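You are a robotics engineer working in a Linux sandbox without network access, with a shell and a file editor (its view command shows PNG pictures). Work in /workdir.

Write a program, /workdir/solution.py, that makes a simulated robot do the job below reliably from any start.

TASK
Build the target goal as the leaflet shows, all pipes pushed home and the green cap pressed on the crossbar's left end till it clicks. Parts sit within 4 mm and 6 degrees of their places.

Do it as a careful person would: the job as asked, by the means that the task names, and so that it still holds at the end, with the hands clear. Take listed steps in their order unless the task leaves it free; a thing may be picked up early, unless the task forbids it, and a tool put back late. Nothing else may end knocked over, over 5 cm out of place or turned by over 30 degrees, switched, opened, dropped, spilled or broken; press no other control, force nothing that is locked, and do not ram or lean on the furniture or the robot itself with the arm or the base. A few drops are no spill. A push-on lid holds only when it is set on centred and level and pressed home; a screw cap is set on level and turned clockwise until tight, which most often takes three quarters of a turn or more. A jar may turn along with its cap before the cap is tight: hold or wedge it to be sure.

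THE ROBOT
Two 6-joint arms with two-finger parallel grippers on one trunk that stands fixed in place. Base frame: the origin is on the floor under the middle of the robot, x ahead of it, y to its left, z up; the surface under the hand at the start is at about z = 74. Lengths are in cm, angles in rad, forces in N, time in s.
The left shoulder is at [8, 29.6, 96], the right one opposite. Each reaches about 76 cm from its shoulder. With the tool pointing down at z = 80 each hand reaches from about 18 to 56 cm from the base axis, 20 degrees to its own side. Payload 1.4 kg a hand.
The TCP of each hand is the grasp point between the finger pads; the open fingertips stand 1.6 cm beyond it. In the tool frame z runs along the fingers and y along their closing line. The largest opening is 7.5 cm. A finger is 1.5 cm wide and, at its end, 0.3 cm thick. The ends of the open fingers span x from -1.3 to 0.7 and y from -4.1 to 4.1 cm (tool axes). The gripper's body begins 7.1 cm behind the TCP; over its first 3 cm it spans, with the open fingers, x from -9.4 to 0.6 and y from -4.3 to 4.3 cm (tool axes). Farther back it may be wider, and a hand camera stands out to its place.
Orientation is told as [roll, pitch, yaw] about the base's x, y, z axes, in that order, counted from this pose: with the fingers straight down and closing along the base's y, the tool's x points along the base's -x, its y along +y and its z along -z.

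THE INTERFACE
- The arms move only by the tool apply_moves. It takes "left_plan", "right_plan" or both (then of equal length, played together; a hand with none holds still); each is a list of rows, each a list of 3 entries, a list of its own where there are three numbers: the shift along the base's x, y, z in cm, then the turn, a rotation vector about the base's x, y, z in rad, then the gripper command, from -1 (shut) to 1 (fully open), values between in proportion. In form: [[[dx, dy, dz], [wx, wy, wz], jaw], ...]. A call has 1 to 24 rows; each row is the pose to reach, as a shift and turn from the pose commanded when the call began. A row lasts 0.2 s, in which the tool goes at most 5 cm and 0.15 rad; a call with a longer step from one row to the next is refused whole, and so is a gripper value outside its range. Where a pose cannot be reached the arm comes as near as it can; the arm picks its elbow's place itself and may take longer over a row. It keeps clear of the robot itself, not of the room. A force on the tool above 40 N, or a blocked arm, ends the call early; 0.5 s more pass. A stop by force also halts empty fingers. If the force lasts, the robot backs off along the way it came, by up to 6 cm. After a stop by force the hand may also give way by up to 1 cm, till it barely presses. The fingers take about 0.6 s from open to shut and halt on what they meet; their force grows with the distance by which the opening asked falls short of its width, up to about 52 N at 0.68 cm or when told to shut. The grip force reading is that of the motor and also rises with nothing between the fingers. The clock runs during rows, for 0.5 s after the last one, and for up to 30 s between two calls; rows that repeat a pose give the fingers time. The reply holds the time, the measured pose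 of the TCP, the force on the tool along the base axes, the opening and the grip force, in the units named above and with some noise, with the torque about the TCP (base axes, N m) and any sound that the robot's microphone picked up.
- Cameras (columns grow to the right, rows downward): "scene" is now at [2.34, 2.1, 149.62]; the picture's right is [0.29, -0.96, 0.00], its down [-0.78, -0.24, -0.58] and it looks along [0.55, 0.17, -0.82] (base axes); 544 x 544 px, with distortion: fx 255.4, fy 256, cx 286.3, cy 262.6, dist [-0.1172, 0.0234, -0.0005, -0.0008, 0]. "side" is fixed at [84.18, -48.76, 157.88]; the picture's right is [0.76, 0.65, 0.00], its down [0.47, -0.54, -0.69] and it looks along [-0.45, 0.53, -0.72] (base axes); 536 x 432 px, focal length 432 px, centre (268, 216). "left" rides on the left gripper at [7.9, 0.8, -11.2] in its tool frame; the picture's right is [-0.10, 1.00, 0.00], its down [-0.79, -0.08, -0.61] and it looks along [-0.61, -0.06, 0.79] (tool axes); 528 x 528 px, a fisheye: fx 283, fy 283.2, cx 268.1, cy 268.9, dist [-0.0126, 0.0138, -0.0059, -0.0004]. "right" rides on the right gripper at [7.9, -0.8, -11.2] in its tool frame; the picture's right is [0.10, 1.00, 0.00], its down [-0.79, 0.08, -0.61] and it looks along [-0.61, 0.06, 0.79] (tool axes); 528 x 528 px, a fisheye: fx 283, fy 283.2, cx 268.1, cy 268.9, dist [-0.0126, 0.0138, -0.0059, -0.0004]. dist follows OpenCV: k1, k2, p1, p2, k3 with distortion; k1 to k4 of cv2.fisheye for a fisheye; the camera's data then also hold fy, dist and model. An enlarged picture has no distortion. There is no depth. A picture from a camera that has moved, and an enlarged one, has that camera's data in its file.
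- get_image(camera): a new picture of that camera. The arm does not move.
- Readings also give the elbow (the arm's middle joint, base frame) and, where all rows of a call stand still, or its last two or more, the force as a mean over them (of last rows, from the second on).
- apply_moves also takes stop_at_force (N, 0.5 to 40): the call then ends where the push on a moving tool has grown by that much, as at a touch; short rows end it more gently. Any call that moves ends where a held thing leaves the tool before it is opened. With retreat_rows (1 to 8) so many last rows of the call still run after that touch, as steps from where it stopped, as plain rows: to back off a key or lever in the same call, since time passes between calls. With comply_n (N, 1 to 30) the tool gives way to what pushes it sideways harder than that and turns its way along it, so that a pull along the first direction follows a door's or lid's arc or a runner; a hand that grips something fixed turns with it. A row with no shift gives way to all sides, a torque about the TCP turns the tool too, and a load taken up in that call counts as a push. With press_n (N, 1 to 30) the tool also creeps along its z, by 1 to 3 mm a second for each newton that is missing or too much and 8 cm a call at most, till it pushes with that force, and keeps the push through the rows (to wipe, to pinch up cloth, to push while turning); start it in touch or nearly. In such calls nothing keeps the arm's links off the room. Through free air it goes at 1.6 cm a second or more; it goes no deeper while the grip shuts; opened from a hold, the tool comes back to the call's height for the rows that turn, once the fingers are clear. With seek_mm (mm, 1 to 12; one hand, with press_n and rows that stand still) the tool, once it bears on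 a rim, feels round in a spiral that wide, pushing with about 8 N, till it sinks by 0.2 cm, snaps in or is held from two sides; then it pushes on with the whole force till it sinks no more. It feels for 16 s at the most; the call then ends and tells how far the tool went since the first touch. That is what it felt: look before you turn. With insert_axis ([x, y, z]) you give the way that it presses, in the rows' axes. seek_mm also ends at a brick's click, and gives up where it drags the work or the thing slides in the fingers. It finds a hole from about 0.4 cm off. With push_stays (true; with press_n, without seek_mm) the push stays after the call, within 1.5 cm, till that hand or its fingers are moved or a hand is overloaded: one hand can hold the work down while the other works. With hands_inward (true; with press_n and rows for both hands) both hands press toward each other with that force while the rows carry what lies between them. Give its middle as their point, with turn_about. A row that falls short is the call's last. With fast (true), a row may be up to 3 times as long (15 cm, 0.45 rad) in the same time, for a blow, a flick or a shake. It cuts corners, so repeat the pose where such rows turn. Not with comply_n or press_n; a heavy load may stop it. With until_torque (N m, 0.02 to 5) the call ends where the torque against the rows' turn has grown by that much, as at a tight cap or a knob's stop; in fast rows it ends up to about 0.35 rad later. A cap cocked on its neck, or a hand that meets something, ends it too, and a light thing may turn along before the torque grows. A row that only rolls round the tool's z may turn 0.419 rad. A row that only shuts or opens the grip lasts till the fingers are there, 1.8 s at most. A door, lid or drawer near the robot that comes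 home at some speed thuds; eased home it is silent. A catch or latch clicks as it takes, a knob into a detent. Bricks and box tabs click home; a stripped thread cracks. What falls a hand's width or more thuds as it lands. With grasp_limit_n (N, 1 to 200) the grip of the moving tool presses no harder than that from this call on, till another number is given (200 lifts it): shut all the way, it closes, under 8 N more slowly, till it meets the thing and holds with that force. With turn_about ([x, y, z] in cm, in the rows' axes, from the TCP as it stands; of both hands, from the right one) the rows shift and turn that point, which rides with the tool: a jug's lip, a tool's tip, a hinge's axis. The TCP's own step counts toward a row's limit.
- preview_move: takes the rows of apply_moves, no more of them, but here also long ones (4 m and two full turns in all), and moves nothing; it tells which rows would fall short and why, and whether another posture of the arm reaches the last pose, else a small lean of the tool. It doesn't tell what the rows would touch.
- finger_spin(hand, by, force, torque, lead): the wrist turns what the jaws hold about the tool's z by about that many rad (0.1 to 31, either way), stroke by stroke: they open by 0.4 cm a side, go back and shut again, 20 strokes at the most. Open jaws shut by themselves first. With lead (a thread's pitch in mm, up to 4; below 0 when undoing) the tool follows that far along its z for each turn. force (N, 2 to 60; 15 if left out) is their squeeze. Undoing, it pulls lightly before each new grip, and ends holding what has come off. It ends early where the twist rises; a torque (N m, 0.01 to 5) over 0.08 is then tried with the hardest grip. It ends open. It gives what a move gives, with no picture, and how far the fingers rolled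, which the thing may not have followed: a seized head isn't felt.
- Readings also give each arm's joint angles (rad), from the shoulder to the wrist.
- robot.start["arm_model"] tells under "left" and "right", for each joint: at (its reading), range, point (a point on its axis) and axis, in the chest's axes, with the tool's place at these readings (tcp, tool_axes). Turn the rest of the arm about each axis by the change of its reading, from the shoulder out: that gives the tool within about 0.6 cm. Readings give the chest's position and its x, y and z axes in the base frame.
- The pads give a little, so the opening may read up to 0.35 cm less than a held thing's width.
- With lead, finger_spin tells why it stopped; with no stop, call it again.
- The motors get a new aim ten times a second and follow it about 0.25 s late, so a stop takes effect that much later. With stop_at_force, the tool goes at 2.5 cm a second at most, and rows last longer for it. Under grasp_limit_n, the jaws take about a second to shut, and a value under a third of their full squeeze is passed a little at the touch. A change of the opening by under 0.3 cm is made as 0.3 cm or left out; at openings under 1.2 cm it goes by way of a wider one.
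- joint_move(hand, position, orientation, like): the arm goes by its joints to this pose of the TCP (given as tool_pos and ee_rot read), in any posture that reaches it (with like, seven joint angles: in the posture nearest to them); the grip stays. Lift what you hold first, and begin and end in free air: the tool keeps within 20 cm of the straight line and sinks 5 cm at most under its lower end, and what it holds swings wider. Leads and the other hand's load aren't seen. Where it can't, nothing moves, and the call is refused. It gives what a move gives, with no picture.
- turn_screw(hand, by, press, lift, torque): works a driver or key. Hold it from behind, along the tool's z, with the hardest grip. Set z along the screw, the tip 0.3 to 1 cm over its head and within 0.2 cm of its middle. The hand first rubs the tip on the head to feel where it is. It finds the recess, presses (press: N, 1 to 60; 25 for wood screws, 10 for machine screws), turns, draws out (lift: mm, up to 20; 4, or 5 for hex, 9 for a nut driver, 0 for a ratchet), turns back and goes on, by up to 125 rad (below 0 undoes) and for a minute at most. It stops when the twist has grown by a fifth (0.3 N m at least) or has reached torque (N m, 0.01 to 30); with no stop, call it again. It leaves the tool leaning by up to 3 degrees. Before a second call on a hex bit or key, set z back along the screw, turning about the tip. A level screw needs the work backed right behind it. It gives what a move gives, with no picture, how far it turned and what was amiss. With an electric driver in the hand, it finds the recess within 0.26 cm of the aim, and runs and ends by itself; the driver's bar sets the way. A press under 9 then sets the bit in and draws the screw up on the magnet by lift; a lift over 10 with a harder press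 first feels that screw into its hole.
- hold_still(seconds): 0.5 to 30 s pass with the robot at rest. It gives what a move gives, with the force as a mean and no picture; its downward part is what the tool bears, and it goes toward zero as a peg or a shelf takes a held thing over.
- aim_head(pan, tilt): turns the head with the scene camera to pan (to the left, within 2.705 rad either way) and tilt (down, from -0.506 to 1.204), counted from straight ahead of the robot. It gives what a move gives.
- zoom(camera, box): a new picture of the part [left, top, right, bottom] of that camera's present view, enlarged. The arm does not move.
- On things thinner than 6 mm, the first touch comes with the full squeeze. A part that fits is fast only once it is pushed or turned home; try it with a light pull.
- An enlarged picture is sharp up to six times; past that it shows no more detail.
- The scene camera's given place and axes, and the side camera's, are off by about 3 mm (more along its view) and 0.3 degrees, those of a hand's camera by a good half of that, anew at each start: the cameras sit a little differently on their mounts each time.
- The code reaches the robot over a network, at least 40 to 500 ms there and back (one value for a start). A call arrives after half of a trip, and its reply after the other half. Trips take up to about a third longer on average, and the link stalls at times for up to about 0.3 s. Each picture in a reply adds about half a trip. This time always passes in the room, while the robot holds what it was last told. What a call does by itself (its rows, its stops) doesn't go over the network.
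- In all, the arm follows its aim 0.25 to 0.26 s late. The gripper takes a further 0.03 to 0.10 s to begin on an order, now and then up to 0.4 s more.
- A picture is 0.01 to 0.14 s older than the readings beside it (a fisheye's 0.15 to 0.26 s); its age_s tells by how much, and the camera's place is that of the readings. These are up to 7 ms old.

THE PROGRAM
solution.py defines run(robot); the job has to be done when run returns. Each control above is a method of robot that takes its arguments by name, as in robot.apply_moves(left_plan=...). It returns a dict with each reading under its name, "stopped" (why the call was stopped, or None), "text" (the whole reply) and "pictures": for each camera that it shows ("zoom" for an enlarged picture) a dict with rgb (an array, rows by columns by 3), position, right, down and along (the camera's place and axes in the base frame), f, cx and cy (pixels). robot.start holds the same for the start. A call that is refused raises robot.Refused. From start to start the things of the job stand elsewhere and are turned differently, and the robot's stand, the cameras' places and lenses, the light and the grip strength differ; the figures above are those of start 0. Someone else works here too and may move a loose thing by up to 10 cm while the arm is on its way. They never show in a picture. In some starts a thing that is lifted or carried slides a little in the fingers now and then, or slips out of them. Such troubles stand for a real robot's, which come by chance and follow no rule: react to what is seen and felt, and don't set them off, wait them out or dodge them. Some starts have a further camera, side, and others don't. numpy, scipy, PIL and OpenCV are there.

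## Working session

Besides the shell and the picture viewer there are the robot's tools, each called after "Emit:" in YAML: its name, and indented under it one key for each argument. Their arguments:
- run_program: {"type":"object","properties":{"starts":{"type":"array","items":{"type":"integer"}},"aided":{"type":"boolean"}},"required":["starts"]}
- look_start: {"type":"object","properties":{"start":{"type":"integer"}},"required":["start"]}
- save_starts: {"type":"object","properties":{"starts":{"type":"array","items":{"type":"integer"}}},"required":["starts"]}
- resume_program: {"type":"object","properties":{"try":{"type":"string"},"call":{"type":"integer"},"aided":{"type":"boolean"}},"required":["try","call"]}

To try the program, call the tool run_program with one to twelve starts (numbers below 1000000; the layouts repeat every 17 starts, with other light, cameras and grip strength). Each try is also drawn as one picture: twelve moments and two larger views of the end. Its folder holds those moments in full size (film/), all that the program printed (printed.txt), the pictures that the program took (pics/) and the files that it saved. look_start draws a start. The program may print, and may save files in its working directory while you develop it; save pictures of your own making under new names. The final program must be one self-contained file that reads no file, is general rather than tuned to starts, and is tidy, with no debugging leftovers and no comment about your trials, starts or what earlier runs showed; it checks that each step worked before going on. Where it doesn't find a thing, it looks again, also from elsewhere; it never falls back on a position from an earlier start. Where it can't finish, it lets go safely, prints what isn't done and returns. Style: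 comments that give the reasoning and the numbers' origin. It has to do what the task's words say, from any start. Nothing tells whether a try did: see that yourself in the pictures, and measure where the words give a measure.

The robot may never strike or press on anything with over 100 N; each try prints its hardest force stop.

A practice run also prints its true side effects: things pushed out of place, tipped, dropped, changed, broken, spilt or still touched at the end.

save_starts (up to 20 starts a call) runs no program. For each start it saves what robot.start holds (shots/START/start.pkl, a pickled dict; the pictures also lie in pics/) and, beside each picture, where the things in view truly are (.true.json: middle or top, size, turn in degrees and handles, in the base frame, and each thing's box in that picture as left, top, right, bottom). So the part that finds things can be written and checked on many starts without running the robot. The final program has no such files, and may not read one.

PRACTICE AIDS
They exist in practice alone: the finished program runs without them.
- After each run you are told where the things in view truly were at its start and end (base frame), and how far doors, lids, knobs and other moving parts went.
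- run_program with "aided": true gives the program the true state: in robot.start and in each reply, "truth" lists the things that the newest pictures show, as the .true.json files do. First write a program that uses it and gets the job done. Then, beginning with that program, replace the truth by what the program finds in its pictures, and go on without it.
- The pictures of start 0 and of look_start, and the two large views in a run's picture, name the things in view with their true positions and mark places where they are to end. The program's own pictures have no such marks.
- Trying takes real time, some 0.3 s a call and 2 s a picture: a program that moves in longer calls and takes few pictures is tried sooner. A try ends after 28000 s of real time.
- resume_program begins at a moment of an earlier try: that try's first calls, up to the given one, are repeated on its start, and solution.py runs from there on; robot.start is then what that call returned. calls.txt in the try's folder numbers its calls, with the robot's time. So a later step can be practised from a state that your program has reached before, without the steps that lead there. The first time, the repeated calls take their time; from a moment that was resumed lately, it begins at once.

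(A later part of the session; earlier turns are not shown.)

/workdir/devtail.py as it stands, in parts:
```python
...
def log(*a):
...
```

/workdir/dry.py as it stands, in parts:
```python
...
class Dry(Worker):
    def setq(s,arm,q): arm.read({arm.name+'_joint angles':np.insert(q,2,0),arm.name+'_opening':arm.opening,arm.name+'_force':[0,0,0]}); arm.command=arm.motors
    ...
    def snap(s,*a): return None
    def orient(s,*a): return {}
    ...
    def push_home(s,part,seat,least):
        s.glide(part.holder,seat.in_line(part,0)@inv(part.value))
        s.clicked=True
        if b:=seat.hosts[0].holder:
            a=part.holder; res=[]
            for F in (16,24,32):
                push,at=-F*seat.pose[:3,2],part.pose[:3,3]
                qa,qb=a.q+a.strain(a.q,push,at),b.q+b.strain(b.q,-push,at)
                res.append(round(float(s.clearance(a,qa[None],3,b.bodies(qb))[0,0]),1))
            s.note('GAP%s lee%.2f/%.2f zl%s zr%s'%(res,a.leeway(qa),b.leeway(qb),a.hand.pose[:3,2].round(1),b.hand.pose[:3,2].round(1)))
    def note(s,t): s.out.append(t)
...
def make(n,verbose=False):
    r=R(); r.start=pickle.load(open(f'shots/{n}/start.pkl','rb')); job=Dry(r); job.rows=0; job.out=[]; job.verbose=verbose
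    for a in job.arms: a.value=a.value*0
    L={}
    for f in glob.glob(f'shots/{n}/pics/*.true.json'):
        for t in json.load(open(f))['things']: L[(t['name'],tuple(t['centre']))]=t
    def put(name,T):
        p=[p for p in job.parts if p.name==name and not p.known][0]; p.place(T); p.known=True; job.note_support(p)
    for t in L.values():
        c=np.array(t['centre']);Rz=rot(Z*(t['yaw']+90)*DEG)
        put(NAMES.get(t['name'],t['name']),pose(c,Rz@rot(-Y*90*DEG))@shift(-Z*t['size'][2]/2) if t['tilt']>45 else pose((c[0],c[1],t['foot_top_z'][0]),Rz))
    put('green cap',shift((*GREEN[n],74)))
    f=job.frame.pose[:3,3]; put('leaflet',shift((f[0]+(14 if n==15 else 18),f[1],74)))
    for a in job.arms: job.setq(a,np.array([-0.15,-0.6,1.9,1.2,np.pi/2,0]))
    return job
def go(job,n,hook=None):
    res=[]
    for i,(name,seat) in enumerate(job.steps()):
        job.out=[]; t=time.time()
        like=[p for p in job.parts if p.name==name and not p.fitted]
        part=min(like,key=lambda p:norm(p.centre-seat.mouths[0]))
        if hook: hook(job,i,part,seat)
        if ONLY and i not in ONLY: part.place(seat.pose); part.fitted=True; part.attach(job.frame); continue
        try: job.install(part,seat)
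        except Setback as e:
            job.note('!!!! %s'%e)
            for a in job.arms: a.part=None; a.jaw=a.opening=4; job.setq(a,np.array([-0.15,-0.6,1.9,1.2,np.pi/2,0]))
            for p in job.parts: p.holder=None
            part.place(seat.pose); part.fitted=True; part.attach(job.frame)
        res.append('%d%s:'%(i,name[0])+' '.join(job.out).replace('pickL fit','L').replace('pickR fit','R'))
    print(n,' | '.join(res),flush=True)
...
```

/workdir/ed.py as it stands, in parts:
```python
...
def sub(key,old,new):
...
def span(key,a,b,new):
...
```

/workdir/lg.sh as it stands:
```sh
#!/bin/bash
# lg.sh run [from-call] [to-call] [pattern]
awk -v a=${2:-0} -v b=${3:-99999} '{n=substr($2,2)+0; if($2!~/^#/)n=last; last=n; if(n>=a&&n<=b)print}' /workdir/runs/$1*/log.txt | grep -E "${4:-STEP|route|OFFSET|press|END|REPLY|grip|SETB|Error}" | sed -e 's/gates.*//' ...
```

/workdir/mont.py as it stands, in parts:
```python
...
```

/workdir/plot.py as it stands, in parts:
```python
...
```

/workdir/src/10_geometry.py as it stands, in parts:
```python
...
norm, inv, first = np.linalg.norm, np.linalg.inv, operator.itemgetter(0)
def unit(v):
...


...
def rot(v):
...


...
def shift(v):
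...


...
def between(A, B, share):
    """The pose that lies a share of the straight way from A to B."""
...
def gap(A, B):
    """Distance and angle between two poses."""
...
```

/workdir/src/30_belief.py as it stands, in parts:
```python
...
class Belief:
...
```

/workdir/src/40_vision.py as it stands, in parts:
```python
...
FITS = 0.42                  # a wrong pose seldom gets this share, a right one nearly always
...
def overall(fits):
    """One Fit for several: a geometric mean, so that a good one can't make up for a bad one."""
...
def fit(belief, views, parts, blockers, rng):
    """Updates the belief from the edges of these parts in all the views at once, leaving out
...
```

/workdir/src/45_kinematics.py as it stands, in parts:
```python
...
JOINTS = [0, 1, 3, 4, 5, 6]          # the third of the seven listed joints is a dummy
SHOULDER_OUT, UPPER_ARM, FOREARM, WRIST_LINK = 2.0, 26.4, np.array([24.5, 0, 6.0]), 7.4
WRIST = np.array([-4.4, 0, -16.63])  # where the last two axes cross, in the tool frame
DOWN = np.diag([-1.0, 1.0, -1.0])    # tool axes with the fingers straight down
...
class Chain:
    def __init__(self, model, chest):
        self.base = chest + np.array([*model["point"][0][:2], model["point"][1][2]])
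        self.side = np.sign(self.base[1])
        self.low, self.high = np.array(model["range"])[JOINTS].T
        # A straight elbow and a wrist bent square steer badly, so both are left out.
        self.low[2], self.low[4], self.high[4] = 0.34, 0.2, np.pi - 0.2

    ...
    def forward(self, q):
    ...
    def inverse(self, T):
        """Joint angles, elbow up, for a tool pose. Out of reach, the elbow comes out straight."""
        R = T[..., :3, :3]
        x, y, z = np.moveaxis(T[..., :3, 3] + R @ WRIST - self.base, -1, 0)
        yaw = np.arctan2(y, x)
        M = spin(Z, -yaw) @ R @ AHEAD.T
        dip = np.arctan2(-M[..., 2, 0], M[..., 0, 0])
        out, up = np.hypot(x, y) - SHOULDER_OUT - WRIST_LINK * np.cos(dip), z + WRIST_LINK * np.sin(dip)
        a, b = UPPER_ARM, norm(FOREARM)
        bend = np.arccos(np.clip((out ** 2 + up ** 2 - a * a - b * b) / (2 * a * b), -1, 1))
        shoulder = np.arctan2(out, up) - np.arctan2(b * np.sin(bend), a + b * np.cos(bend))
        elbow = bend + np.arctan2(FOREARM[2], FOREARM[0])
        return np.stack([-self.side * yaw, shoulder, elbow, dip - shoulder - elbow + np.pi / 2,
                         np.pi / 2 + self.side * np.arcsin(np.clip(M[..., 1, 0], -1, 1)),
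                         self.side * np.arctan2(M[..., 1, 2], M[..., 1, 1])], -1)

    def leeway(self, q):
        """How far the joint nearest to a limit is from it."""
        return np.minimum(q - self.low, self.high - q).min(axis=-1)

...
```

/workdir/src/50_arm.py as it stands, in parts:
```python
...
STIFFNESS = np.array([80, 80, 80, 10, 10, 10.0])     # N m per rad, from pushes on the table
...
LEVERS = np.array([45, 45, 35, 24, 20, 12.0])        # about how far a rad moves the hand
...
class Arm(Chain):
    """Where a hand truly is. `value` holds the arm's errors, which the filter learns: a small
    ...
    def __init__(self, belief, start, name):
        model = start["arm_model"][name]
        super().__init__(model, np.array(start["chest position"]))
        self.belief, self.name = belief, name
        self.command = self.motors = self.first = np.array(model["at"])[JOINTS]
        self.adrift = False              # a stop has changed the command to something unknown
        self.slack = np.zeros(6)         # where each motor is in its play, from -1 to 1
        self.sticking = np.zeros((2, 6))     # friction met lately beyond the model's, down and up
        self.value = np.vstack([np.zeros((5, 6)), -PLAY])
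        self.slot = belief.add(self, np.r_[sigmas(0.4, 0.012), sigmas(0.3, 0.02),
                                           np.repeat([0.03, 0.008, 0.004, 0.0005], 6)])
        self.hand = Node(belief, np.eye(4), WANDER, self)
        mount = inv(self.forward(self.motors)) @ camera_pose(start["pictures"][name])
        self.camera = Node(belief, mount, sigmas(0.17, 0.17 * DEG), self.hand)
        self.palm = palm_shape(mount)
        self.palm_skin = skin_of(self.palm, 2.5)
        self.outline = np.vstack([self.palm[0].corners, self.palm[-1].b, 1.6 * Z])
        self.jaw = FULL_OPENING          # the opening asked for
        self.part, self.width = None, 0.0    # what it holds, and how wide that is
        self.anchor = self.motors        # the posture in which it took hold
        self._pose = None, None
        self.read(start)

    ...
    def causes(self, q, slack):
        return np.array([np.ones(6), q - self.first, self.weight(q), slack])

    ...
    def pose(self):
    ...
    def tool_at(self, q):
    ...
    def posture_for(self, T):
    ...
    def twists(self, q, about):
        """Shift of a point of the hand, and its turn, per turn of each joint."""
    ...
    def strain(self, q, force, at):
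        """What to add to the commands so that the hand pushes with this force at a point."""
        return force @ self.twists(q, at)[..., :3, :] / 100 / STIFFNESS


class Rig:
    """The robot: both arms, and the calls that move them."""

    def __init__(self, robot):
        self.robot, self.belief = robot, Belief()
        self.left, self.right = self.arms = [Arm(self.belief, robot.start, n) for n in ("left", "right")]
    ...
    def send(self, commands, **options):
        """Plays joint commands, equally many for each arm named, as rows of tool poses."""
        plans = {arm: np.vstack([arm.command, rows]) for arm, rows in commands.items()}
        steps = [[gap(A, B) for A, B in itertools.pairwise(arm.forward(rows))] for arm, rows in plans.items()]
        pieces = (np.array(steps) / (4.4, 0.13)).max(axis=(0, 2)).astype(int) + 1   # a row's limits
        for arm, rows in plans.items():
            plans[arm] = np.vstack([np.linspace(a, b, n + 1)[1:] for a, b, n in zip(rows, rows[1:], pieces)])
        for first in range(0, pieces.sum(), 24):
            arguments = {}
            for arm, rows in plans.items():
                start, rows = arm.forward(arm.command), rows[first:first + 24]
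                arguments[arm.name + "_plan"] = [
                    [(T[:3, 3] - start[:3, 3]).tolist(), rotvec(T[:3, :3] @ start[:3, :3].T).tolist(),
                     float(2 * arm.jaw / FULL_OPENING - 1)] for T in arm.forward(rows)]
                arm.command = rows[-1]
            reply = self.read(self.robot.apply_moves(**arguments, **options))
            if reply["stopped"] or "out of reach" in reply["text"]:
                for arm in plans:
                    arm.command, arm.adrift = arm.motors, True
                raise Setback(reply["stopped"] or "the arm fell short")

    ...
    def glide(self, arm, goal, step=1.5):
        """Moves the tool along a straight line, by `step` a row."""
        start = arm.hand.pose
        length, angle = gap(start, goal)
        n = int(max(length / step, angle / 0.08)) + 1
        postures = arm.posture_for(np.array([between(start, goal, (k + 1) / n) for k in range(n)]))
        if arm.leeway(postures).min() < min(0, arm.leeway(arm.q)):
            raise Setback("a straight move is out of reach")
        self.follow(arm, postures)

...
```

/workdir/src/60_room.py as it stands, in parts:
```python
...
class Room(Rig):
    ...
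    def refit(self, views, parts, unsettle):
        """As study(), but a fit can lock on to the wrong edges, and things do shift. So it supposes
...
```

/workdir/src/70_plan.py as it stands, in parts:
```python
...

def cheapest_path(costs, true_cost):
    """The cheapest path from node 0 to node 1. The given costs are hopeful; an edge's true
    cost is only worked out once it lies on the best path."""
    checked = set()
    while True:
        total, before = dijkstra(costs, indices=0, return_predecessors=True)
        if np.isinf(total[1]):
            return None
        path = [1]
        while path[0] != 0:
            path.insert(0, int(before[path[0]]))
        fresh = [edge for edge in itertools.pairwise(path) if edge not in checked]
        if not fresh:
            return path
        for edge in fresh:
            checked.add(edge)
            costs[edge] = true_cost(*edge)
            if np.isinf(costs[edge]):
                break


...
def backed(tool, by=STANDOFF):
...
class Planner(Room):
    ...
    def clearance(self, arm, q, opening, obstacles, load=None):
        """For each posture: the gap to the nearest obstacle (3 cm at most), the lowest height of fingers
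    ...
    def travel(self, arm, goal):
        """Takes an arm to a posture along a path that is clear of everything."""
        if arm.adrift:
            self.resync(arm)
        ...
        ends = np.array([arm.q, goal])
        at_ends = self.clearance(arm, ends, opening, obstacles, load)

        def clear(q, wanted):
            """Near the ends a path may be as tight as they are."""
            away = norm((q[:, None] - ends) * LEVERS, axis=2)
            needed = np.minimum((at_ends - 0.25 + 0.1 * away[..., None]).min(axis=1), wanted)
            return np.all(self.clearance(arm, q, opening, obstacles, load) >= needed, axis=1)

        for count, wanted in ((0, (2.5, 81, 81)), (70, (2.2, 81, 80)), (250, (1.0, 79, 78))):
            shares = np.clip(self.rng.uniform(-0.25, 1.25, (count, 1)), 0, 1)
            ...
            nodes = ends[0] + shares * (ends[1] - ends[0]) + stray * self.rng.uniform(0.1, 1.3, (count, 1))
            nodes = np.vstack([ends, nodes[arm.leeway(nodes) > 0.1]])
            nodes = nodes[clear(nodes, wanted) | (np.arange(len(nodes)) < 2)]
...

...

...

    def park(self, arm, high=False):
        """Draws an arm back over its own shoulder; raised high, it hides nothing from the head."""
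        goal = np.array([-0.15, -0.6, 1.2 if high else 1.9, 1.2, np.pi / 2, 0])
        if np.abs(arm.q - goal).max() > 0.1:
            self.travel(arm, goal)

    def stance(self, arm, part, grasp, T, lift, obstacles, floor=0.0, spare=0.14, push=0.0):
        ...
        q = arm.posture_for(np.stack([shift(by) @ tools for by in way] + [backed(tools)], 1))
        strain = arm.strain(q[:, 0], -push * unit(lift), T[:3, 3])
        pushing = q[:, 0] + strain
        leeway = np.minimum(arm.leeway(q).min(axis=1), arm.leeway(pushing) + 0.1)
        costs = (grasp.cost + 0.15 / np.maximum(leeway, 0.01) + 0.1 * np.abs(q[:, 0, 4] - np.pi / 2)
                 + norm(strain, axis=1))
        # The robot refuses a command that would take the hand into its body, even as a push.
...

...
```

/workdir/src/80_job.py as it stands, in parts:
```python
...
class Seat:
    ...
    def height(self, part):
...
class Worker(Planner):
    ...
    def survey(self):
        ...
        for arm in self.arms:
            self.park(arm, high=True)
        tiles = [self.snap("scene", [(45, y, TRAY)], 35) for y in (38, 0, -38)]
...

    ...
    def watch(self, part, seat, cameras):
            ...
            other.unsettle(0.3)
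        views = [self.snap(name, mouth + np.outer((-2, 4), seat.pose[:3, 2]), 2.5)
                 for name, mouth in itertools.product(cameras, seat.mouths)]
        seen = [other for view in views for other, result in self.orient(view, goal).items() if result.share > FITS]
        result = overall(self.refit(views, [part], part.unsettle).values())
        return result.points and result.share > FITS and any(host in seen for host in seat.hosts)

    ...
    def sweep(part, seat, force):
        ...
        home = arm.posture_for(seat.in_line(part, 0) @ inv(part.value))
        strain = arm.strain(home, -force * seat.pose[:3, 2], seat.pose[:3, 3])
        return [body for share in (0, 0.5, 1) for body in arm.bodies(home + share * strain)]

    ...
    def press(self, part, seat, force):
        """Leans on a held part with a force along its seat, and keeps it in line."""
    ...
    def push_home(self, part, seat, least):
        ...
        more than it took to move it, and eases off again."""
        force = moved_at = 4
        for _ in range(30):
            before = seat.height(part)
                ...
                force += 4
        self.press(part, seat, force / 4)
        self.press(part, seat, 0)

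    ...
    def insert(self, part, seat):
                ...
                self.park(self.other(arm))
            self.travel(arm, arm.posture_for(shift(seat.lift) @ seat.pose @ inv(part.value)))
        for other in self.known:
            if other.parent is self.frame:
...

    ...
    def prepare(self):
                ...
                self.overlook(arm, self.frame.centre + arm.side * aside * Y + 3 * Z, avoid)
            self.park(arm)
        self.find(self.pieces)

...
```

```bash
cd /workdir && cat dev.py | head -30; cat > tmp/b1.py <<'E'
from dev import *
rows=[]
for d in sorted(glob.glob('runs/019*'))+sorted(glob.glob('runs/018*')):
    calls,_=pickle.load(open(d+'/calls.pkl','rb')); st=pickle.load(open(d+'/start.pkl','rb'))
    ch={n:Chain(st['arm_model'][n],np.array(st['chest position'])) for n in('left','right')}
    cmd={n:ch[n].forward(np.array(st['arm_model'][n]['at'])[JOINTS]) for n in ch}
    for n,name,k,r,dt in calls:
        for a in ch:
            if name=='apply_moves' and a+'_plan' in k:
                s,w,_=k[a+'_plan'][-1]; T=pose(cmd[a][:3,3]+s,rot(np.array(w))@cmd[a][:3,:3]); cmd[a]=T
                q=np.array(r[a+'_joint angles'])[JOINTS]
                if r['stopped']: q=last[a]
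                g=gap(T,ch[a].forward(q))
                if g[0]>17: rows.append((g[0],d[-2:],n,a[0],round(g[1],2),(ch[a].inverse(T)-q).round(2),bool(r['stopped']),r[a+'_force']))
                if r['stopped']: cmd[a]=ch[a].forward(np.array(r[a+'_joint angles'])[JOINTS])
            if name=='joint_move' and k['hand']==a: cmd[a]=pose(k['position'],Rotation.from_euler('xyz',k['orientation']).as_matrix()@DOWN)
        if 'left_joint angles' in r: last={a:np.array(r[a+'_joint angles'])[JOINTS] for a in ch}
for r in sorted(rows,key=lambda r:r[0]): print('%.1f'%r[0],*r[1:])
E
python3 - < tmp/b1.py
```

```text
import os
os.environ.setdefault('OPENBLAS_NUM_THREADS','1')
import glob,json,pickle,sys,time
from PIL import Image
for _f in sorted(glob.glob('/workdir/src/*.py')): exec(compile(open(_f).read(),_f,'exec'))
from mont import mont
from plot import panel,grid
np.set_printoptions(precision=3,suppress=True,linewidth=200)
def loadpic(f):
    f=f.replace('.png','').replace('.json','')
    d=json.load(open(f+'.json')); d['rgb']=np.array(Image.open(f+'.png').convert('RGB')); return d
def overlay(view,sets,k=2,extra=()):
    im=cv2.resize(np.clip(view.rgb,0,255).astype(np.uint8),None,fx=k,fy=k,interpolation=cv2.INTER_CUBIC)
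    for e in sets:
        if not len(e): continue
        off,w=e.match(2.5)
        for p,o,ww in zip(e.uv,off,w):
            cv2.circle(im,tuple(np.round(((p+.5)*k-.5)*8).astype(int).tolist()),8,(0,255,0) if ww>0 and abs(o)<1.2 else (255,0,255),-1,cv2.LINE_AA,3)
    for T,solids in extra:
        eye=apply(inv(T),view.camera.pose[:3,3])
        for s in solids:
            for pts,*_ in s.edges(eye,.15):
                for p in view.pixels(apply(T,pts)):
                    if np.abs(p).max()<2000: cv2.circle(im,tuple(np.round((p+.5)*k-.5).astype(int).tolist()),0,(0,255,255),-1)
    return im

def loadcp(f):
    u=pickle.Unpickler(open(f,'rb')); u.persistent_load=lambda n: None if n=='TAP' else globals()[n]; return u.load()[0]
def gname(g):
    R=g.tool[:3,:3]; return 'at%s z%s x%s w%.1f'%(g.tool[:3,3].round(1),R[:,2].round(1),R[:,0].round(1),g.width)
17.1 37 64 r 0.48 [ 0.    0.16  0.08  0.09 -0.35 -0.  ] False [-1.3, 2.2, 24.3]
17.2 41 72 r 0.48 [ 0.    0.11  0.07  0.29  0.   -0.  ] False [3.6, 2.2, 11.3]
17.7 41 73 r 0.48 [ 0.    0.12  0.09  0.27  0.   -0.  ] False [2.9, 1.2, 13.9]
18.2 41 74 r 0.48 [ 0.    0.13  0.09  0.26  0.   -0.  ] False [-0.6, 0.1, 18.1]
19.4 41 163 l 0.55 [-0.    0.17  0.12  0.26  0.01 -0.  ] False [-2.9, 1.7, 23.5]
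19.4 41 106 l 0.56 [-0.    0.19  0.09  0.28  0.01 -0.  ] False [-1.4, 0.7, 24.7]
19.6 41 133 l 0.55 [-0.    0.18  0.11  0.26  0.02 -0.01] False [-1.5, 0.6, 23.8]
22.3 41 134 l 0.63 [ 0.    0.21  0.13  0.3   0.02 -0.01] False [-0.3, 0.2, 27.4]
22.3 41 107 l 0.64 [-0.    0.22  0.11  0.31  0.02 -0.01] False [-2.7, -0.1, 27.7]
22.4 41 164 l 0.63 [-0.    0.21  0.14  0.29  0.01 -0.01] False [-1.5, 0.5, 29.1]
22.4 41 75 r 0.59 [ 0.    0.16  0.11  0.32  0.   -0.  ] False [0.3, 1.0, 18.7]
25.5 41 108 l 0.73 [-0.    0.25  0.14  0.34  0.02 -0.01] True [-2.6, -0.1, -0.1]
25.6 41 135 l 0.72 [-0.    0.24  0.16  0.32  0.03 -0.01] True [-1.9, 0.1, 0.2]
25.6 41 165 l 0.72 [-0.    0.24  0.16  0.32  0.02 -0.01] True [-0.7, -1.0, 0.4]
25.9 15 390 l 2.04 [-0.33  1.15 -0.43 -4.29  0.88 -1.13] False [7.3, 28.2, -0.2]
26.7 15 389 l 2.02 [-0.35  1.17 -0.5  -4.27  0.87 -1.12] False [6.3, 24.8, -1.0]
26.9 41 76 r 0.72 [ 0.    0.2   0.14  0.39  0.   -0.  ] True [-3.4, -3.5, 0.7]
27.3 15 388 l 2.0 [-0.36  1.2  -0.59 -4.24  0.85 -1.11] False [6.2, 21.1, 0.5]
28.0 15 387 l 1.97 [-0.38  1.25 -0.69 -4.2   0.84 -1.1 ] False [4.6, 16.9, 0.2]
29.0 15 386 l 1.95 [-0.4   1.31 -0.84 -4.14  0.83 -1.08] False [3.8, 13.2, -0.1]
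29.7 15 385 l 1.92 [-0.41  1.39 -1.04 -4.06  0.82 -1.07] False [3.9, 9.7, -1.1]
29.8 15 391 l 1.92 [-0.41  1.44 -1.13 -3.99  0.82 -1.11] False [4.5, 8.8, -0.8]
30.7 15 384 l 1.9 [-0.42  1.55 -1.38 -3.9   0.82 -1.05] False [2.6, 5.0, 0.6]
31.1 15 244 l 1.88 [-0.64  1.16 -1.77  2.8  -0.2  -0.69] False [-2.5, 0.5, -2.4]
31.5 15 365 l 1.91 [-0.38  1.52 -1.41 -4.1   0.82 -0.66] False [-2.2, -0.2, -1.0]
31.5 15 259 l 1.87 [-0.54  0.74 -0.5   1.39  0.65  1.6 ] False [-1.0, 0.9, -1.2]
31.6 15 383 l 1.88 [-0.44  1.53 -1.37 -3.91  0.81 -1.02] False [2.5, 1.0, -0.1]
31.7 15 380 l 1.88 [-0.43  1.53 -1.37 -3.92  0.81 -1.01] False [-1.2, -0.5, -0.1]
31.7 15 379 l 1.87 [-0.43  1.52 -1.37 -3.93  0.8  -1.01] False [0.7, 0.6, 0.3]
31.8 15 348 l 1.86 [-0.57  1.02 -1.24  1.75  0.67  0.7 ] False [-0.3, 0.3, 0.6]
31.8 15 392 l 1.87 [-0.45  1.56 -1.42 -3.87  0.79 -1.09] False [1.7, 2.5, -0.2]
31.8 15 245 l 1.86 [-0.49  1.11 -1.82  3.17  0.36 -1.22] False [-0.5, -0.1, -1.8]
31.8 15 353 l 1.87 [-0.57  0.98 -1.06  1.61  0.68  0.7 ] False [-0.6, 1.4, 0.5]
31.9 15 352 l 1.87 [-0.57  1.02 -1.24  1.76  0.67  0.69] False [0.1, -0.6, 0.3]
31.9 15 366 l 1.88 [-0.37  1.46 -1.37 -3.99  0.91 -0.85] False [0.1, -0.5, -1.0]
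32.0 15 282 l 1.89 [-0.77  1.54 -1.44  1.35  0.65  0.93] False [0.1, -0.2, 0.9]
32.0 15 376 l 1.87 [-0.42  1.51 -1.37 -3.95  0.82 -0.97] False [0.6, -0.6, 0.4]
32.0 15 237 l 1.87 [-0.82  1.63 -2.31  2.19  0.22  0.81] False [-0.3, 0.4, -1.3]
32.0 15 251 l 1.87 [-0.49  1.12 -1.82  3.16  0.36 -1.21] False [0.2, -0.1, 0.1]
32.0 15 395 l 1.87 [-0.45  1.56 -1.42 -3.86  0.8  -1.09] False [0.0, -0.2, -0.4]
32.0 15 350 l 1.87 [-0.57  1.02 -1.24  1.76  0.67  0.7 ] False [-0.8, -0.2, -0.2]
32.0 15 252 l 1.87 [-0.48  1.24 -1.96  3.18  0.49 -1.24] False [-0.1, -0.2, -0.9]
32.0 15 325 l 1.87 [-0.62  1.87 -1.66  1.34  0.52  0.58] False [-0.9, 0.1, -0.1]
32.0 15 242 l 1.87 [-0.75  1.59 -2.23  2.17  0.26  0.87] False [0.3, -0.5, -0.9]
32.0 15 260 l 1.87 [-0.4   0.52 -0.04  1.33  0.52  1.93] False [-0.5, 1.0, -0.7]
32.0 15 370 l 1.87 [-0.41  1.5  -1.37 -3.97  0.84 -0.92] False [1.4, 0.8, 0.5]
32.0 15 346 l 1.87 [-0.61  1.01 -1.08  1.6   0.67  0.65] False [-0.5, 0.1, -0.2]
32.0 15 373 l 1.87 [-0.42  1.51 -1.37 -3.95  0.82 -0.96] False [-0.7, 0.5, -0.6]
32.1 15 283 l 1.87 [-0.62  1.87 -1.65  1.33  0.51  0.58] False [-0.4, -1.0, 0.4]
32.1 15 396 l 1.87 [-0.42  1.47 -1.28 -4.07  0.79 -0.86] False [-0.2, 0.3, 0.0]
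32.1 15 239 l 1.87 [-0.75  1.48 -2.28  2.33  0.26  0.87] False [0.0, 0.2, 0.1]
32.1 15 403 l 1.88 [-0.62  1.87 -1.65  1.35  0.52  0.59] False [-0.5, -1.0, 0.0]
32.1 15 291 l 1.87 [-0.75  1.44 -1.77  1.89  0.33  0.4 ] False [-0.2, -1.2, -0.8]
32.1 15 255 l 1.87 [-0.62  1.87 -1.66  1.33  0.53  0.59] False [-0.6, -0.1, -1.5]
32.1 15 236 l 1.89 [-0.75  1.75 -2.35  1.95  0.76  1.09] False [-1.4, 0.2, -0.1]
32.1 15 241 l 1.87 [-0.75  1.49 -2.28  2.33  0.26  0.87] False [0.1, -0.4, 0.7]
32.2 15 356 l 1.87 [-0.62  1.87 -1.65  1.33  0.51  0.58] False [-0.3, -0.5, 0.7]
32.3 15 254 l 1.87 [-0.63  1.86 -1.66  1.33  0.54  0.6 ] False [0.0, -1.0, -0.6]
32.6 15 355 l 1.9 [-0.64  1.25 -1.11  1.25  0.94  0.63] False [-0.1, -1.3, -0.4]
32.6 15 345 l 1.87 [-0.63  1.02 -0.93  1.48  0.67  0.49] False [0.1, -0.1, 1.5]
32.9 15 402 l 1.86 [-0.58  1.8  -1.59  1.43  0.58  0.4 ] False [-0.6, 0.1, 1.3]
```

```bash
cd /workdir && W=200 ./lg.sh 019*46 20 200 'STEP|route|OFFSET|press|END|stopped|grip|SETB|move' | head -60
```

```text
#21 move right 18 [ 53.26 -16.52 91.49] err [0.08 0.09 0.05] dq [-184 -591 977 -520 874 721] e [ 1 2 -2 -3 -1 -2] F [ 1. -1. -1.]
#23 move right 21 [ 26.05 -32.7 108.24] err [-0.09 0.1 -0.02] dq [-520 -929 -63 1242 -315 -208] e [ 2 2 -3 7 -4 -3] F [-1. 0. 0.]
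#24 STEP 0 short pipe
#26 route short pipe [55.4 32.09 76.6 ] pick left at[-0.1 0. 9.1] z[-0.9 0. -0.5] x[-0.5 0. 0.9] w2.1 0.4s
#27 move left 21 [50.81 32.04 80.49] err [ 0.23 -0.06 0.09] dq [ 92 1219 -109 -964 -22 -40] e [ 0 1 -2 -7 -3 -1] F [ 0. -0. -0.]
#29 move left 5 [52.66 32.11 76.18] err [-0.32 -0.01 -0.33] dq [ 1 163 -104 -44 7 4] e [ 1 2 9 -4 2 1] F [-1. -0. -0.]
#31 move left 1 [53.17 32.13 76.63] err [0.19 0. 0.09] dq [ 0 1 -18 11 -2 -4] e [ 0 1 -3 -3 0 0] F [-0. 1. -0.]
#33 move left 1 [53.03 32.07 76.58] err [ 0.02 -0.05 0.05] dq [ 1 -1 5 1 2 3] e [ 1 1 -4 6 1 0] F [ 0. -0. -0.]
#35 grip left (0, 200) 2.01 50.0
#36 move left 6 [53.17 32.11 81.12] err [ 0.13 -0.01 0.07] dq [ 0 -93 -42 135 0 0] e [ 0 1 -5 1 0 2] F [ 1. 1. -1.]
#37 route short pipe [55.76 32.09 81.23] fit 0.2s
#39 move left 23 [62.79 19.87 90.73] err [-0.06 0.08 -0.43] dq [ -67 604 -1069 736 -1026 1893] e [-1 7 -2 4 5 -8] F [ 3. 1. -0.]
#42 move right 32 [58.84 14.86 89.48] err [ 0.05 -0.17 -0.16] dq [ 767 1634 -645 -1755 -404 -79] e [-2 -1 5 0 3 -5] F [-2. -0. 0.]
#45 OFFSET [0.65 0.32 3.49] [-0.23 0.53 0. ] 
#46 move left 3 [62.57 20.13 89.35] err [ 0.08 0.02 -0. ] dq [ 0 0 0 36 -5 -52] e [ 0 0 0 -5 1 5] F [-2. -1. 0.]
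#48 OFFSET [0.13 0.05 3.41] [ 0.03 0.42 -0. ] 
#49 move left 3 [62.23 20.06 88.47] err [ 0.05 -0.01 0.18] dq [ 0 19 0 7 0 -34] e [ 0 -2 0 -2 -3 5] F [2. 1. 1.]
#50 press 4 F [-3.9 -1.9 1.6] [-0.21 -0.09 2.51] [ 0.1 0.3 -0. ] 2.01
#52 OFFSET [-0.06 -0.17 2.57] [ 0.01 -0.03 0. ] 
#53 press 4 F [-3.8 -2.3 1.8] [-0.12 -0.14 2.65] [ 0.02 0.24 -0. ] 2.01
#54 press 8 F [-0.9 -1.1 5.5] [-0.26 -0.01 2.28] [ 0.55 0.74 -0. ] 2.01
#55 press 12 F [-3.1 -1.4 9.6] [-0.34 0.05 1.65] [ 0.56 1.31 -0. ] 2.01
#56 press 12 F [-0.6 -0.4 9.8] [-0.35 0.05 1.65] [ 0.56 1.3 -0. ] 2.01
#57 press 16 F [-2.3 -1.4 10.5] [-0.57 0.29 -0.41] [ 1.62 1.86 -0. ] 2.01
#58 press 16 F [-1.2 1.4 16.2] [-0.48 0.13 -0.54] [ 1.25 1.49 -0. ] 2.01
#59 press 20 F [-3.1 1.4 20.7] [-0.5 0.1 -0.66] [ 1.07 1.49 -0. ] 2.01
#60 press 24 F [-2.3 1.1 24. ] [-0.67 0.03 -0.92] [ 0.93 1.85 -0. ] 2.01
#61 press 6.0 F [-2.3 1.7 7.9] [-0.27 -0.11 -0.18] [ 0.14 0.64 -0. ] 2.01
#62 press 0 F [-0.3 1.5 2.3] [-0.22 -0.25 0.17] [-0.49 0.47 0. ] 2.01
#65 grip left (3.8099999999999996,) 3.81 0.1
#65 SETBACK a straight move is out of reach
#70 move right 32 [ 25.9 -32.95 108.22] err [-0.09 -0. 0.06] dq [ -774 -1631 644 1747 407 82] e [ 1 -6 2 0 3 3] F [-1. 1. 0.]
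#70 SETBACK no clear path for the left arm
#73 SETBACK no clear path for the left arm
#76 SETBACK no clear path for the left arm
#76 SETBACK no clear path for the left arm
```

```bash
cd /workdir && python3 - <<'E'
from dev import *
d=glob.glob('runs/019*46')[0]
calls,M=pickle.load(open(d+'/calls.pkl','rb')); st=pickle.load(open(d+'/start.pkl','rb'))
print(st['arm_model']['left']['range'])
for c in calls:
    if c[0] in(39,46,65): print(c[3]['left_joint angles'])
E
```

```text
[[-2.58309, 3.01942], [-1.53589, 2.05949], [0.0, 0.0], [0.03491, 3.05433], [-1.53589, 1.53589], [0.03491, 3.10669], [-2.05949, 2.05949]]
[-0.112, 1.312, 0.0, 0.534, 1.152, 0.564, 1.847]
[-0.112, 1.312, 0.0, 0.543, 1.182, 0.56, 1.799]
[-0.11, 1.408, 0.0, 0.48, 1.189, 0.552, 1.759]
```

```bash
cd /workdir && sed -n 250,390p src/40_vision.py; W=200 ./lg.sh 019*39 875 892 '.'
```

```text
def coarse_step(belief, edge_sets, rng):
    """Searches the poses that the belief allows for the one whose edges suit the picture
    best, by narrowing a cloud of random trials, and returns the step to it."""
    total = sum(len(e) for e in edge_sets)
    picks = [rng.permutation(len(e))[:max(8, 200 * len(e) // total)] for e in edge_sets]
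    flow = np.concatenate([(e.flow[k] @ e.motion()).reshape(-1, len(belief.P))
                           for e, k in zip(edge_sets, picks)])
    variance, axes = np.linalg.eigh(belief.P)
    root = axes * np.sqrt(np.maximum(variance, 0))
    variance, axes = np.linalg.eigh((flow @ root).T @ (flow @ root) / (len(flow) / 2))
    sway = np.sqrt(variance[variance > 1.0])         # pixels per standard deviation
    if len(sway) == 0 or sway.max() < 2:
        return np.zeros(len(belief.P))
    basis = root @ axes[:, variance > 1.0]
    moves = np.float32(flow @ basis)
    reach = np.clip(sway.max() / 3, 3, 14)
    trials = rng.normal(size=(int(np.clip(200 * sway.max(), 600, 5000)), len(sway))) * 1.4
    trials[0] = 0
    while True:
        shifts = (np.float32(trials) @ moves.T).reshape(len(trials), -1, 2)
        cost, start = 0.004 * np.sum(trials ** 2, axis=1), 0
        for e, k in zip(edge_sets, picks):
            uv = np.float32(e.uv[k]) + shifts[:, start:start + len(k)]
            cost += e.misfit(uv, reach, k) * len(k) / shifts.shape[1]
            start += len(k)
        best = trials[np.argsort(cost)[:30]]
        if reach < 2.2:
            return basis @ best[0]
        reach *= 0.75
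        scatter = rng.normal(size=(600, len(sway))) * np.minimum(0.6 * reach / sway, 0.7)
        trials = np.vstack([best, np.repeat(best, 20, axis=0) + scatter])


def refine(belief, edge_sets, prior, step, reaches):
    """Iterated Kalman update from the edges found near the predicted ones."""
    P = prior[0]
    for reach in reaches:
        belief.restore(prior, step)
        blocks = []
        for e in edge_sets:
            e.project(e.part.pose)
            # Blur, glare and shading make a part look a little fatter, shifted or squashed. No
            # number of points averages that out, so these are five more unknowns.
            nx, ny = e.normal.T
            J = np.c_[np.einsum("nij,ni->nj", e.flow, e.normal),
                      e.outline, nx, ny, nx * nx - ny * ny, 2 * nx * ny]
            blocks.append((J, *e.match(reach)))
        G = np.vstack([e.motion() for e in edge_sets])
        GP = G @ P
        S, start = GP @ G.T, G @ step
        change = np.zeros((len(blocks), 11))
        for width in (2 * reach, reach, max(0.6 * reach, 1.5)):
            info, pull, biases = np.zeros_like(S), np.zeros(len(S)), []
            for i, ((J, offset, weight), e) in enumerate(zip(blocks, edge_sets)):
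                k = slice(6 * i, 6 * i + 6)
                w = weight * np.maximum(1 - ((offset - J @ change[i]) / width) ** 2, 0) ** 2
                sums = (J.T * w) @ np.c_[J, offset]
                biases.append(inv(sums[6:, 6:11] + np.diag(EDGE_BIAS ** -2)) @ sums[6:])
                sums = sums[:6] - sums[:6, 6:11] @ biases[-1]
                H, g = sums[:, :6], sums[:, 11]
                # The model, too, is only good to 0.1 mm and 0.1 degree.
                A = adjoint(shift(e.points.mean(axis=0)))
                damp = inv(np.eye(6) + H @ A @ np.diag(sigmas(0.01, 0.1 * DEG) ** 2) @ A.T)
                info[k, k], pull[k] = damp @ H, damp @ (g + H @ start[k])
            gain = inv(np.eye(len(S)) + info @ S)
            change[:, :6] = (S @ gain @ pull - start).reshape(-1, 6)
            change[:, 6:] = [bias[:, 11] - bias[:, :6] @ c[:6] for bias, c in zip(biases, change)]
        step = GP.T @ gain @ pull
    belief.restore(prior, step)
    shrink = GP.T @ gain @ info @ GP
    belief.P = P - (shrink + shrink.T) / 2
    return step


def worst_side(scores, normals):
    """The lowest mean score among the sides of an outline. A pipe's long sides fit wherever it
    is along its axis, so its ends have to be judged on their own."""
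    sides = np.maximum(normals @ ROUND[::2, :2, 0].T, 0) ** 4
    return np.min((scores @ sides + 0.5) / (sides.sum(axis=0) + 1), axis=-1)


def best_places(edges, pick, T, places, scale):
    """Shifts the outline of a part at pose T to places 1 cm apart, then more finely around the best
    of them. Returns the few poses that suit best, each with its cost."""
    edges.project(shift(places.mean(axis=0)) @ T)
    for steps in ([0], [-0.33, 0, 0.33]):
        places = (places[:, None] + list(itertools.product(steps, steps, [0]))).reshape(-1, 3)
        uv = edges.view.pixels(places[:, None] + apply(T, edges.points[pick]))
        contrast = edges.contrast(uv, 0.6 * scale, pick)
        costs = (edges.misfit(uv, scale, pick) - contrast.mean(axis=1)
                 - worst_side(contrast, edges.normal[pick]) / 2)
        order = np.argsort(costs)[:10]
        places = places[order]
    return [(cost, shift(place) @ T) for cost, place in zip(costs[order], places)]


def agreement(edges):
    """How well a part lies on the edges of a view."""
    edges.project(edges.part.pose)
    offset, weight = edges.match(2.5)
    fits, rim = (weight > 0) & (np.abs(offset) < 1.2 + edges.view.f[0] / 1500), edges.outline
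    counts = np.where(rim, 1.0, 0.4)                 # creases are often too faint to see
    if edges.part.is_pipe:       # only the last 2 cm show at which end the crossbar has its collar
        rim = rim & (np.abs(edges.points[:, 2] - edges.part.middle[2]) > edges.part.middle[2] - 2)
    return Fit(np.average(fits, weights=counts), worst_side(fits[rim], edges.normal[rim]), len(fits))


def overall(fits):
    """One Fit for several: a geometric mean, so that a good one can't make up for a bad one."""
    if not fits:
        return Fit(0.5, 0.3, 0)
    share, worst, points = np.array(list(fits)).T
    means = np.exp(np.average(np.log(np.maximum([share, worst], 0.05)), 1, np.minimum(points, 80)))
    return Fit(*means, points.sum())


def fit(belief, views, parts, blockers, rng):
    """Updates the belief from the edges of these parts in all the views at once, leaving out
    parts that fit badly. Returns the Fit of each part in sight."""
    def trace():
        sets = [Edges(view, part, [b[1:] for b in around if b[0] is not part])
                for view in views for around in [blockers(view.camera)] for part in parts]
        return [e for e in sets if len(e) >= 10]

    prior, results = belief.save(), {}
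    while sets := trace():
        step = coarse_step(belief, sets, rng)
        for reaches in ((5, 3.5), (2.5, 2)):
            belief.restore(prior, step)
            sets = trace() or sets
            step = refine(belief, sets, prior, step, reaches)
        seen = [part for part in parts if any(e.part is part for e in sets)]
        results.update({part: overall([agreement(e) for e in sets if e.part is part]) for part in seen})
        parts = [part for part in seen if results[part].share > FITS]
        if parts == seen:
            break
        belief.restore(prior)
    return results


#875 move left 8 [27.79 12.64 95.49] err [-0.03 0.13 -0.11] dq [-16 -48 0 48 -60 0] e [ 1 7 0 7 4 -1] F [ 0. -0. 1.]
#877 view l732 n2 frame:79/66 net:88/52 yellow:69/33 pad:100/50 crossb:75/50 tee:74/50 blackc:75/34
#877 view s1804 n2 frame:90/50 net:98/75 tee:88/50 blackc:73/10
#877 view l732 s1804 n3 greenc:60/6
#877 OFFSET [-0.09 0.17 2.11] [ 1. 0.24 -0. ] 
#878 move left 1 [27.81 12.45 95.58] err [-0.02 -0.13 -0.06] dq [ 0 0 0 -5 13 12] e [ 1 0 0 -5 -5 1] F [-0. 1. -1.]
#880 view l720 n2 frame:76/61 net:87/53 yellow:61/31 pad:97/50 crossb:80/50 tee:74/50 blackc:75/40
#880 view s1804 n2 frame:89/50 net:98/75 tee:86/43 blackc:73/7
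#880 view l720 s1804 n3 greenc:57/5
#880 OFFSET [-0.16 -0.1 1.99] [-0.17 -0.27 0. ] 
#881 move left 2 [27.96 12.61 95.48] err [ 0. 0.01 -0.02] dq [-10 0 0 0 -9 -11] e [-1 0 0 1 -3 -4] F [ 1. 0. -0.]
#883 view l731 n2 frame:76/65 net:88/53 yellow:66/28 pad:100/50 crossb:86/50 tee:67/50 blackc:78/47
#883 view s1804 n2 frame:86/50 net:98/75 tee:86/43 blackc:77/25
#883 view l731 s1804 n3 greenc:59/5
#883 OFFSET [0.02 0.06 2.15] [ 0.41 -0.17 0. ] 
#884 move left 6 [28. 11.7 95.46] err [-0.03 -0.02 -0.04] dq [ 26 29 0 -46 46 6] e [2 3 0 0 4 6] F [ 0. 1. -2.]
#886 view l675 n2 frame:74/61 net:87/51 pad:95/50 tee:65/37 blackc:72/33
#886 view s1804 n2 frame:87/50 net:97/75 tee:82/43 blackc:74/16
#886 view l675 s1804 n3 greenc:55/5
#886 OFFSET [-0.01 0.05 1.23] [-0.06 -0.29 0. ] 
#888 view l675 n2 frame:76/60 net:87/26 pad:100/50 tee:67/50 blackc:76/40
#888 view s1804 n2 frame:87/50 net:97/66 tee:87/43 blackc:73/13
#888 view l675 s1804 n3 greenc:51/5
#888 OFFSET [0.01 0.07 1.23] [ 0.36 -0.6 0. ] 
#888 SETBACK the green cap cannot be made out at its place
#889 grip left (0, 200) 2.74 55.1
#890 grip right (0, 200) 2.81 55.0
#891 move left 6 [27.65 14.64 95.36] err [ 0.01 -0.07 -0.06] dq [ -30 -140 127 -45 -17 -64] e [ 0 0 3 -8 -1 1] F [-0. 1. -0.]
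#892 move left 1 [27.68 14.75 95.48] err [ 0.04 -0.03 0.05] dq [-2 -4 1 6 0 -4] e [ 0 0 -1 -2 2 -3] F [ 0. -1. 0.]
```

```bash
cd /workdir && python3 - <<'E'
from ed import *
sub('45','''WRIST = np.array''','''STRAIGHT = np.arctan2(FOREARM[2], FOREARM[0])    # the elbow's angle at full stretch
WRIST = np.array''')
sub('45','''        self.low[2], self.low[4], self.high[4] = 0.34, 0.2, np.pi - 0.2''','''        self.low[2], self.low[4], self.high[4] = STRAIGHT + 0.08, 0.2, np.pi - 0.2''')
sub('45','Out of reach, the elbow comes out straight.','Out of reach, the elbow is left nearly straight.')
sub('45','/ (2 * a * b), -1, 1))','/ (2 * a * b), -1, np.cos(0.12)))')
sub('45','elbow = bend + np.arctan2(FOREARM[2], FOREARM[0])','elbow = bend + STRAIGHT')
sub('45','''        """How far the joint nearest to a limit is from it."""
        return np.minimum(q - self.low, self.high - q).min(axis=-1)''','''        """How far the joint nearest to a limit is from it. For the elbow it is the reach to spare
        that counts, which shrinks with the square of its bend."""
        return np.minimum(np.minimum(q - self.low, self.high - q).min(axis=-1), (q[..., 2] - STRAIGHT) ** 2 - 0.015)''')
sub('50','''        return force @ self.twists(q, at)[..., :3, :] / 100 / STIFFNESS
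''','''        return force @ self.twists(q, at)[..., :3, :] / 100 / STIFFNESS

    def strength(self, q, way, at):
        """The hardest push (N) at a point. The robot takes an arm for blocked, and stops it, once
        its command lies much more than 22 cm or 0.62 rad ahead of it."""
        lead = np.sum(self.twists(q, self.forward(q)[..., None, :3, 3]) * self.strain(q, way, at)[..., None, :], -1)
        return 1 / np.maximum(norm(lead[..., :3], axis=-1) / 22, norm(lead[..., 3:], axis=-1) / 0.62)
''')
sub('50','''        """Moves the tool along a straight line, by `step` a row."""''','''        """Moves the tool along a straight line, or as good as straight, by `step` a row."""''')
sub('50','''        postures = arm.posture_for(np.array([between(start, goal, (k + 1) / n) for k in range(n)]))
        if arm.leeway(postures).min() < min(0, arm.leeway(arm.q)):
''','''        line = np.array([between(start, goal, (k + 1) / n) for k in range(n)])
        postures = np.clip(arm.posture_for(line), arm.low + 0.04, arm.high - 0.04)
        if (np.array(list(map(gap, arm.tool_at(postures), line))) > (0.8, 0.06)).any():
''')
sub('50','''        self.command = self.motors = self.first = np.array''','''        self.command = self.motors = self.at_start = np.array''')
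sub('50','q - self.first,','q - self.at_start,')
sub('50','''        for first in range(0, pieces.sum(), 24):''','''        for done in range(0, pieces.sum(), 24):''')
sub('50','rows[first:first + 24]','rows[done:done + 24]')
# travel
sub('70','''        def clear(q, wanted):
            """Near the ends a path may be as tight as they are."""
            away = norm((q[:, None] - ends) * LEVERS, axis=2)
            needed = np.minimum((at_ends - 0.25 + 0.1 * away[..., None]).min(axis=1), wanted)''','''        exits = arm.posture_for(np.array([T for end in arm.tool_at(ends) for T in (backed(end), shift(4 * Z) @ end)]))

        def clear(q, wanted):
            """Near the ends a path may be as tight as they are."""
            away = norm((q[:, None] - ends) * LEVERS, axis=2)
            needed = np.minimum((at_ends - 0.25 + min(wanted[0], 1) / 10 * away[..., None]).min(axis=1), wanted)''')
sub('70','''        at_ends = self.clearance(arm, ends, opening, obstacles, load)

''','''        at_ends = self.clearance(arm, ends, opening, obstacles, load)
''')
sub('70','(250, (1.0, 79, 78))):','(250, (1.0, 79, 78)), (400, (0.2, 78, 77))):')
sub('70','''nodes = np.vstack([ends, nodes[arm.leeway(nodes) > 0.1]])''','''nodes = np.vstack([ends, exits[arm.leeway(exits) > 0.03], nodes[arm.leeway(nodes) > 0.05]])''')
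sub('70','''    def park(self, arm, high=False):
        """Draws an arm back over its own shoulder; raised high, it hides nothing from the head."""
        goal = np.array([-0.15, -0.6, 1.2 if high else 1.9, 1.2, np.pi / 2, 0])
        if np.abs(arm.q - goal).max() > 0.1:
            self.travel(arm, goal)''','''    def park(self, arm):
        """Raises an arm over its own shoulder, out of the way of the other and of the head's view."""
        if np.abs(arm.q - PARKED).max() > 0.1:
            self.travel(arm, PARKED)''')
sub('70','''

def cheapest_path''','''PARKED = np.array([-0.15, -0.6, 1.2, 1.2, np.pi / 2, 0])


def cheapest_path''')
sub('70','''        strain = arm.strain(q[:, 0], -push * unit(lift), T[:3, 3])
''','''        force = np.minimum(arm.strength(q[:, 0], -unit(lift), T[:3, 3]), push)
        strain = force[:, None] * arm.strain(q[:, 0], -unit(lift), T[:3, 3])
''')
sub('70','''+ norm(strain, axis=1))''','''+ norm(strain, axis=1) + (push - force) ** 2 / 30)''')
sub('80','self.park(arm, high=True)','self.park(arm)')
sub('80','''        views = [self.snap(name, mouth + np.outer((-2, 4), seat.pose[:3, 2]), 2.5)
                 for name, mouth in itertools.product(cameras, seat.mouths)]
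        seen = [other for view in views for other, result in self.orient(view, goal).items() if result.share > FITS]
        result = overall(self.refit(views, [part], part.unsettle).values())
        return result.points and result.share > FITS and any(host in seen for host in seat.hosts)''','''        stretch = np.outer((-2, np.clip(seat.height(part) - seat.depth + 1.5, 4, 7)), seat.pose[:3, 2])
        views = [self.snap(name, mouth + stretch, 2.5) for name, mouth in itertools.product(cameras, seat.mouths)]
        around = [item for view in views for item in self.orient(view, goal).items()]
        hosts = [item for item in around if item[0] in seat.hosts] or around     # the part may hide them
        result = overall(self.refit(views, [part], part.unsettle).values())
        return result.points and result.share > FITS and any(fit.share > FITS for _, fit in hosts)''')
sub('80','''        strain = arm.strain(home, -force * seat.pose[:3, 2], seat.pose[:3, 3])
''','''        way, at = -seat.pose[:3, 2], seat.pose[:3, 3]
        strain = min(force, arm.strength(home, way, at)) * arm.strain(home, way, at)
''')
span('80','        force = moved_at = 4\n','        self.press(part, seat, force / 4)','''        way, at = seat.pose[:3, 2], seat.pose[:3, 3]
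        strength = min(arm.strength(arm.q, way, at) for arm in self.arms if arm.part)
        force, moved_at, most = 4, 4, min(seat.force, strength)
        for _ in range(30):
            before = seat.height(part)
            self.press(part, seat, force)
            # At full strength the links bend by about 1.3 cm, which the readings take for depth.
            to_go = seat.height(part) + 1.3 * force / strength
            if self.clicked:
                break
            if before - seat.height(part) > 0.5 and before > -0.3:
                moved_at = force
            elif force >= most or to_go < 0.3 and force >= max(moved_at + 8, least):
                break
            else:
                force = min(force + 4, most)
''')
sub('80','''            self.travel(arm, arm.posture_for(shift(seat.lift) @ seat.pose @ inv(part.value)))
''','''            # In a new posture the hand may be 2 cm off, so it stops farther out if it can.
            far, near = (arm.posture_for(shift(seat.lift + by * axis) @ seat.pose @ inv(part.value)) for by in (1.5, 0))
            self.travel(arm, far if arm.leeway(far) > 0.05 else near)
''')
sub('dry.py',"    for a in job.arms: job.setq(a,np.array([-0.15,-0.6,1.9,1.2,np.pi/2,0]))","    for a in job.arms: job.setq(a,PARKED)")
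sub('dry.py',"a.jaw=a.opening=4; job.setq(a,np.array([-0.15,-0.6,1.9,1.2,np.pi/2,0]))","a.jaw=a.opening=4; job.setq(a,PARKED)")
sub('dry.py',"        s.clicked=True\n","        s.clicked=True\n        st=min(a.strength(a.q,seat.pose[:3,2],seat.pose[:3,3]) for a in s.arms if a.part)\n        if st<min(seat.force,28): s.note('%dN'%st)\n")
E
grep -n "fit\.share\|_, fit in" src/80_job.py; sed -n 5,12p src/70_plan.py
cat > tmp/b2.py <<'E'
from dev import *
import re
# bend against force/strength in the logs
for d in sorted(glob.glob('runs/019*')):
    calls,_=pickle.load(open(d+'/calls.pkl','rb')); st=pickle.load(open(d+'/start.pkl','rb'))
    arms={n:Arm(Belief(),st,n) for n in('left','right')}
    C={c[0]:c for c in calls}; L=[l for l in open(d+'/log.txt') if ' press ' in l]
    P=[]
    for l in L:
        n=int(l.split()[1][1:]); f=float(l.split()[3]); v=[np.array(x.split(),float) for x in re.findall(r'\[([^\]]*)\]',l)]
        P.append((n,f,v[1][2]))
    for i,(n,f,h) in enumerate(P):
        if f==0 and i>1 and P[i-2][1]>8:
            n2,f2,h2=P[i-2]; k=C[n2][2]
            if len([x for x in k if 'plan' in x])>1: continue
            a=arms['left' if 'left_plan' in k else 'right']; q=np.array(C[n][3][a.name+'_joint angles'])[JOINTS]
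            s=a.strength(q,Z,a.forward(q)[:3,3]); print(d[-2:],n,'F',f2,'strength %.0f'%s,'h',h2,h,'bend at full %.2f %.2f'%(-h2*s/f2,(h-h2)*s/f2))
E
python3 - < tmp/b2.py
```

```text
225:        return result.points and result.share > FITS and any(fit.share > FITS for _, fit in hosts)
CLUTTER = 77.0               # top of the trays' rims, cradles and holders
UNSEEN = box((15, 100), (-80, 80), (TABLE, 86.5))    # as high as the tallest part stands
STANDOFF = 4.5               # a hand comes straight in from this far, and leaves so
FINGER_ROOM = 1.8            # by this much the fingers are opened wider than a part
REGRASP = 3.0                # the cost of a change of grasp; an easy posture costs about 0.5
PARKED = np.array([-0.15, -0.6, 1.2, 1.2, np.pi / 2, 0])


37 66 F 24.0 strength 28 h -1.27 -0.08 bend at full 1.51 1.41
37 135 F 32.0 strength 59 h -0.89 -0.01 bend at full 1.63 1.61
37 232 F 12.0 strength 27 h -0.49 -0.07 bend at full 1.12 0.96
37 276 F 16.0 strength 56 h -0.23 0.02 bend at full 0.81 0.88
37 457 F 24.0 strength 36 h -0.78 0.01 bend at full 1.17 1.19
37 514 F 32.0 strength 39 h -0.77 0.08 bend at full 0.94 1.04
37 647 F 28.0 strength 34 h -1.32 -0.01 bend at full 1.58 1.57
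37 693 F 32.0 strength 66 h -0.82 -0.06 bend at full 1.70 1.58
39 70 F 32.0 strength 34 h -1.19 -0.0 bend at full 1.27 1.27
39 131 F 24.0 strength 38 h -0.62 -0.02 bend at full 0.98 0.94
39 235 F 12.0 strength 32 h -0.32 -0.1 bend at full 0.85 0.58
39 274 F 12.0 strength 58 h -0.26 -0.04 bend at full 1.26 1.07
39 456 F 28.0 strength 35 h -0.83 0.01 bend at full 1.03 1.04
39 518 F 32.0 strength 67 h -0.7 -0.01 bend at full 1.47 1.45
39 658 F 28.0 strength 38 h -1.05 0.0 bend at full 1.43 1.43
39 723 F 32.0 strength 65 h -0.74 -0.02 bend at full 1.51 1.47
46 62 F 24.0 strength 30 h -0.92 0.17 bend at full 1.17 1.38
```

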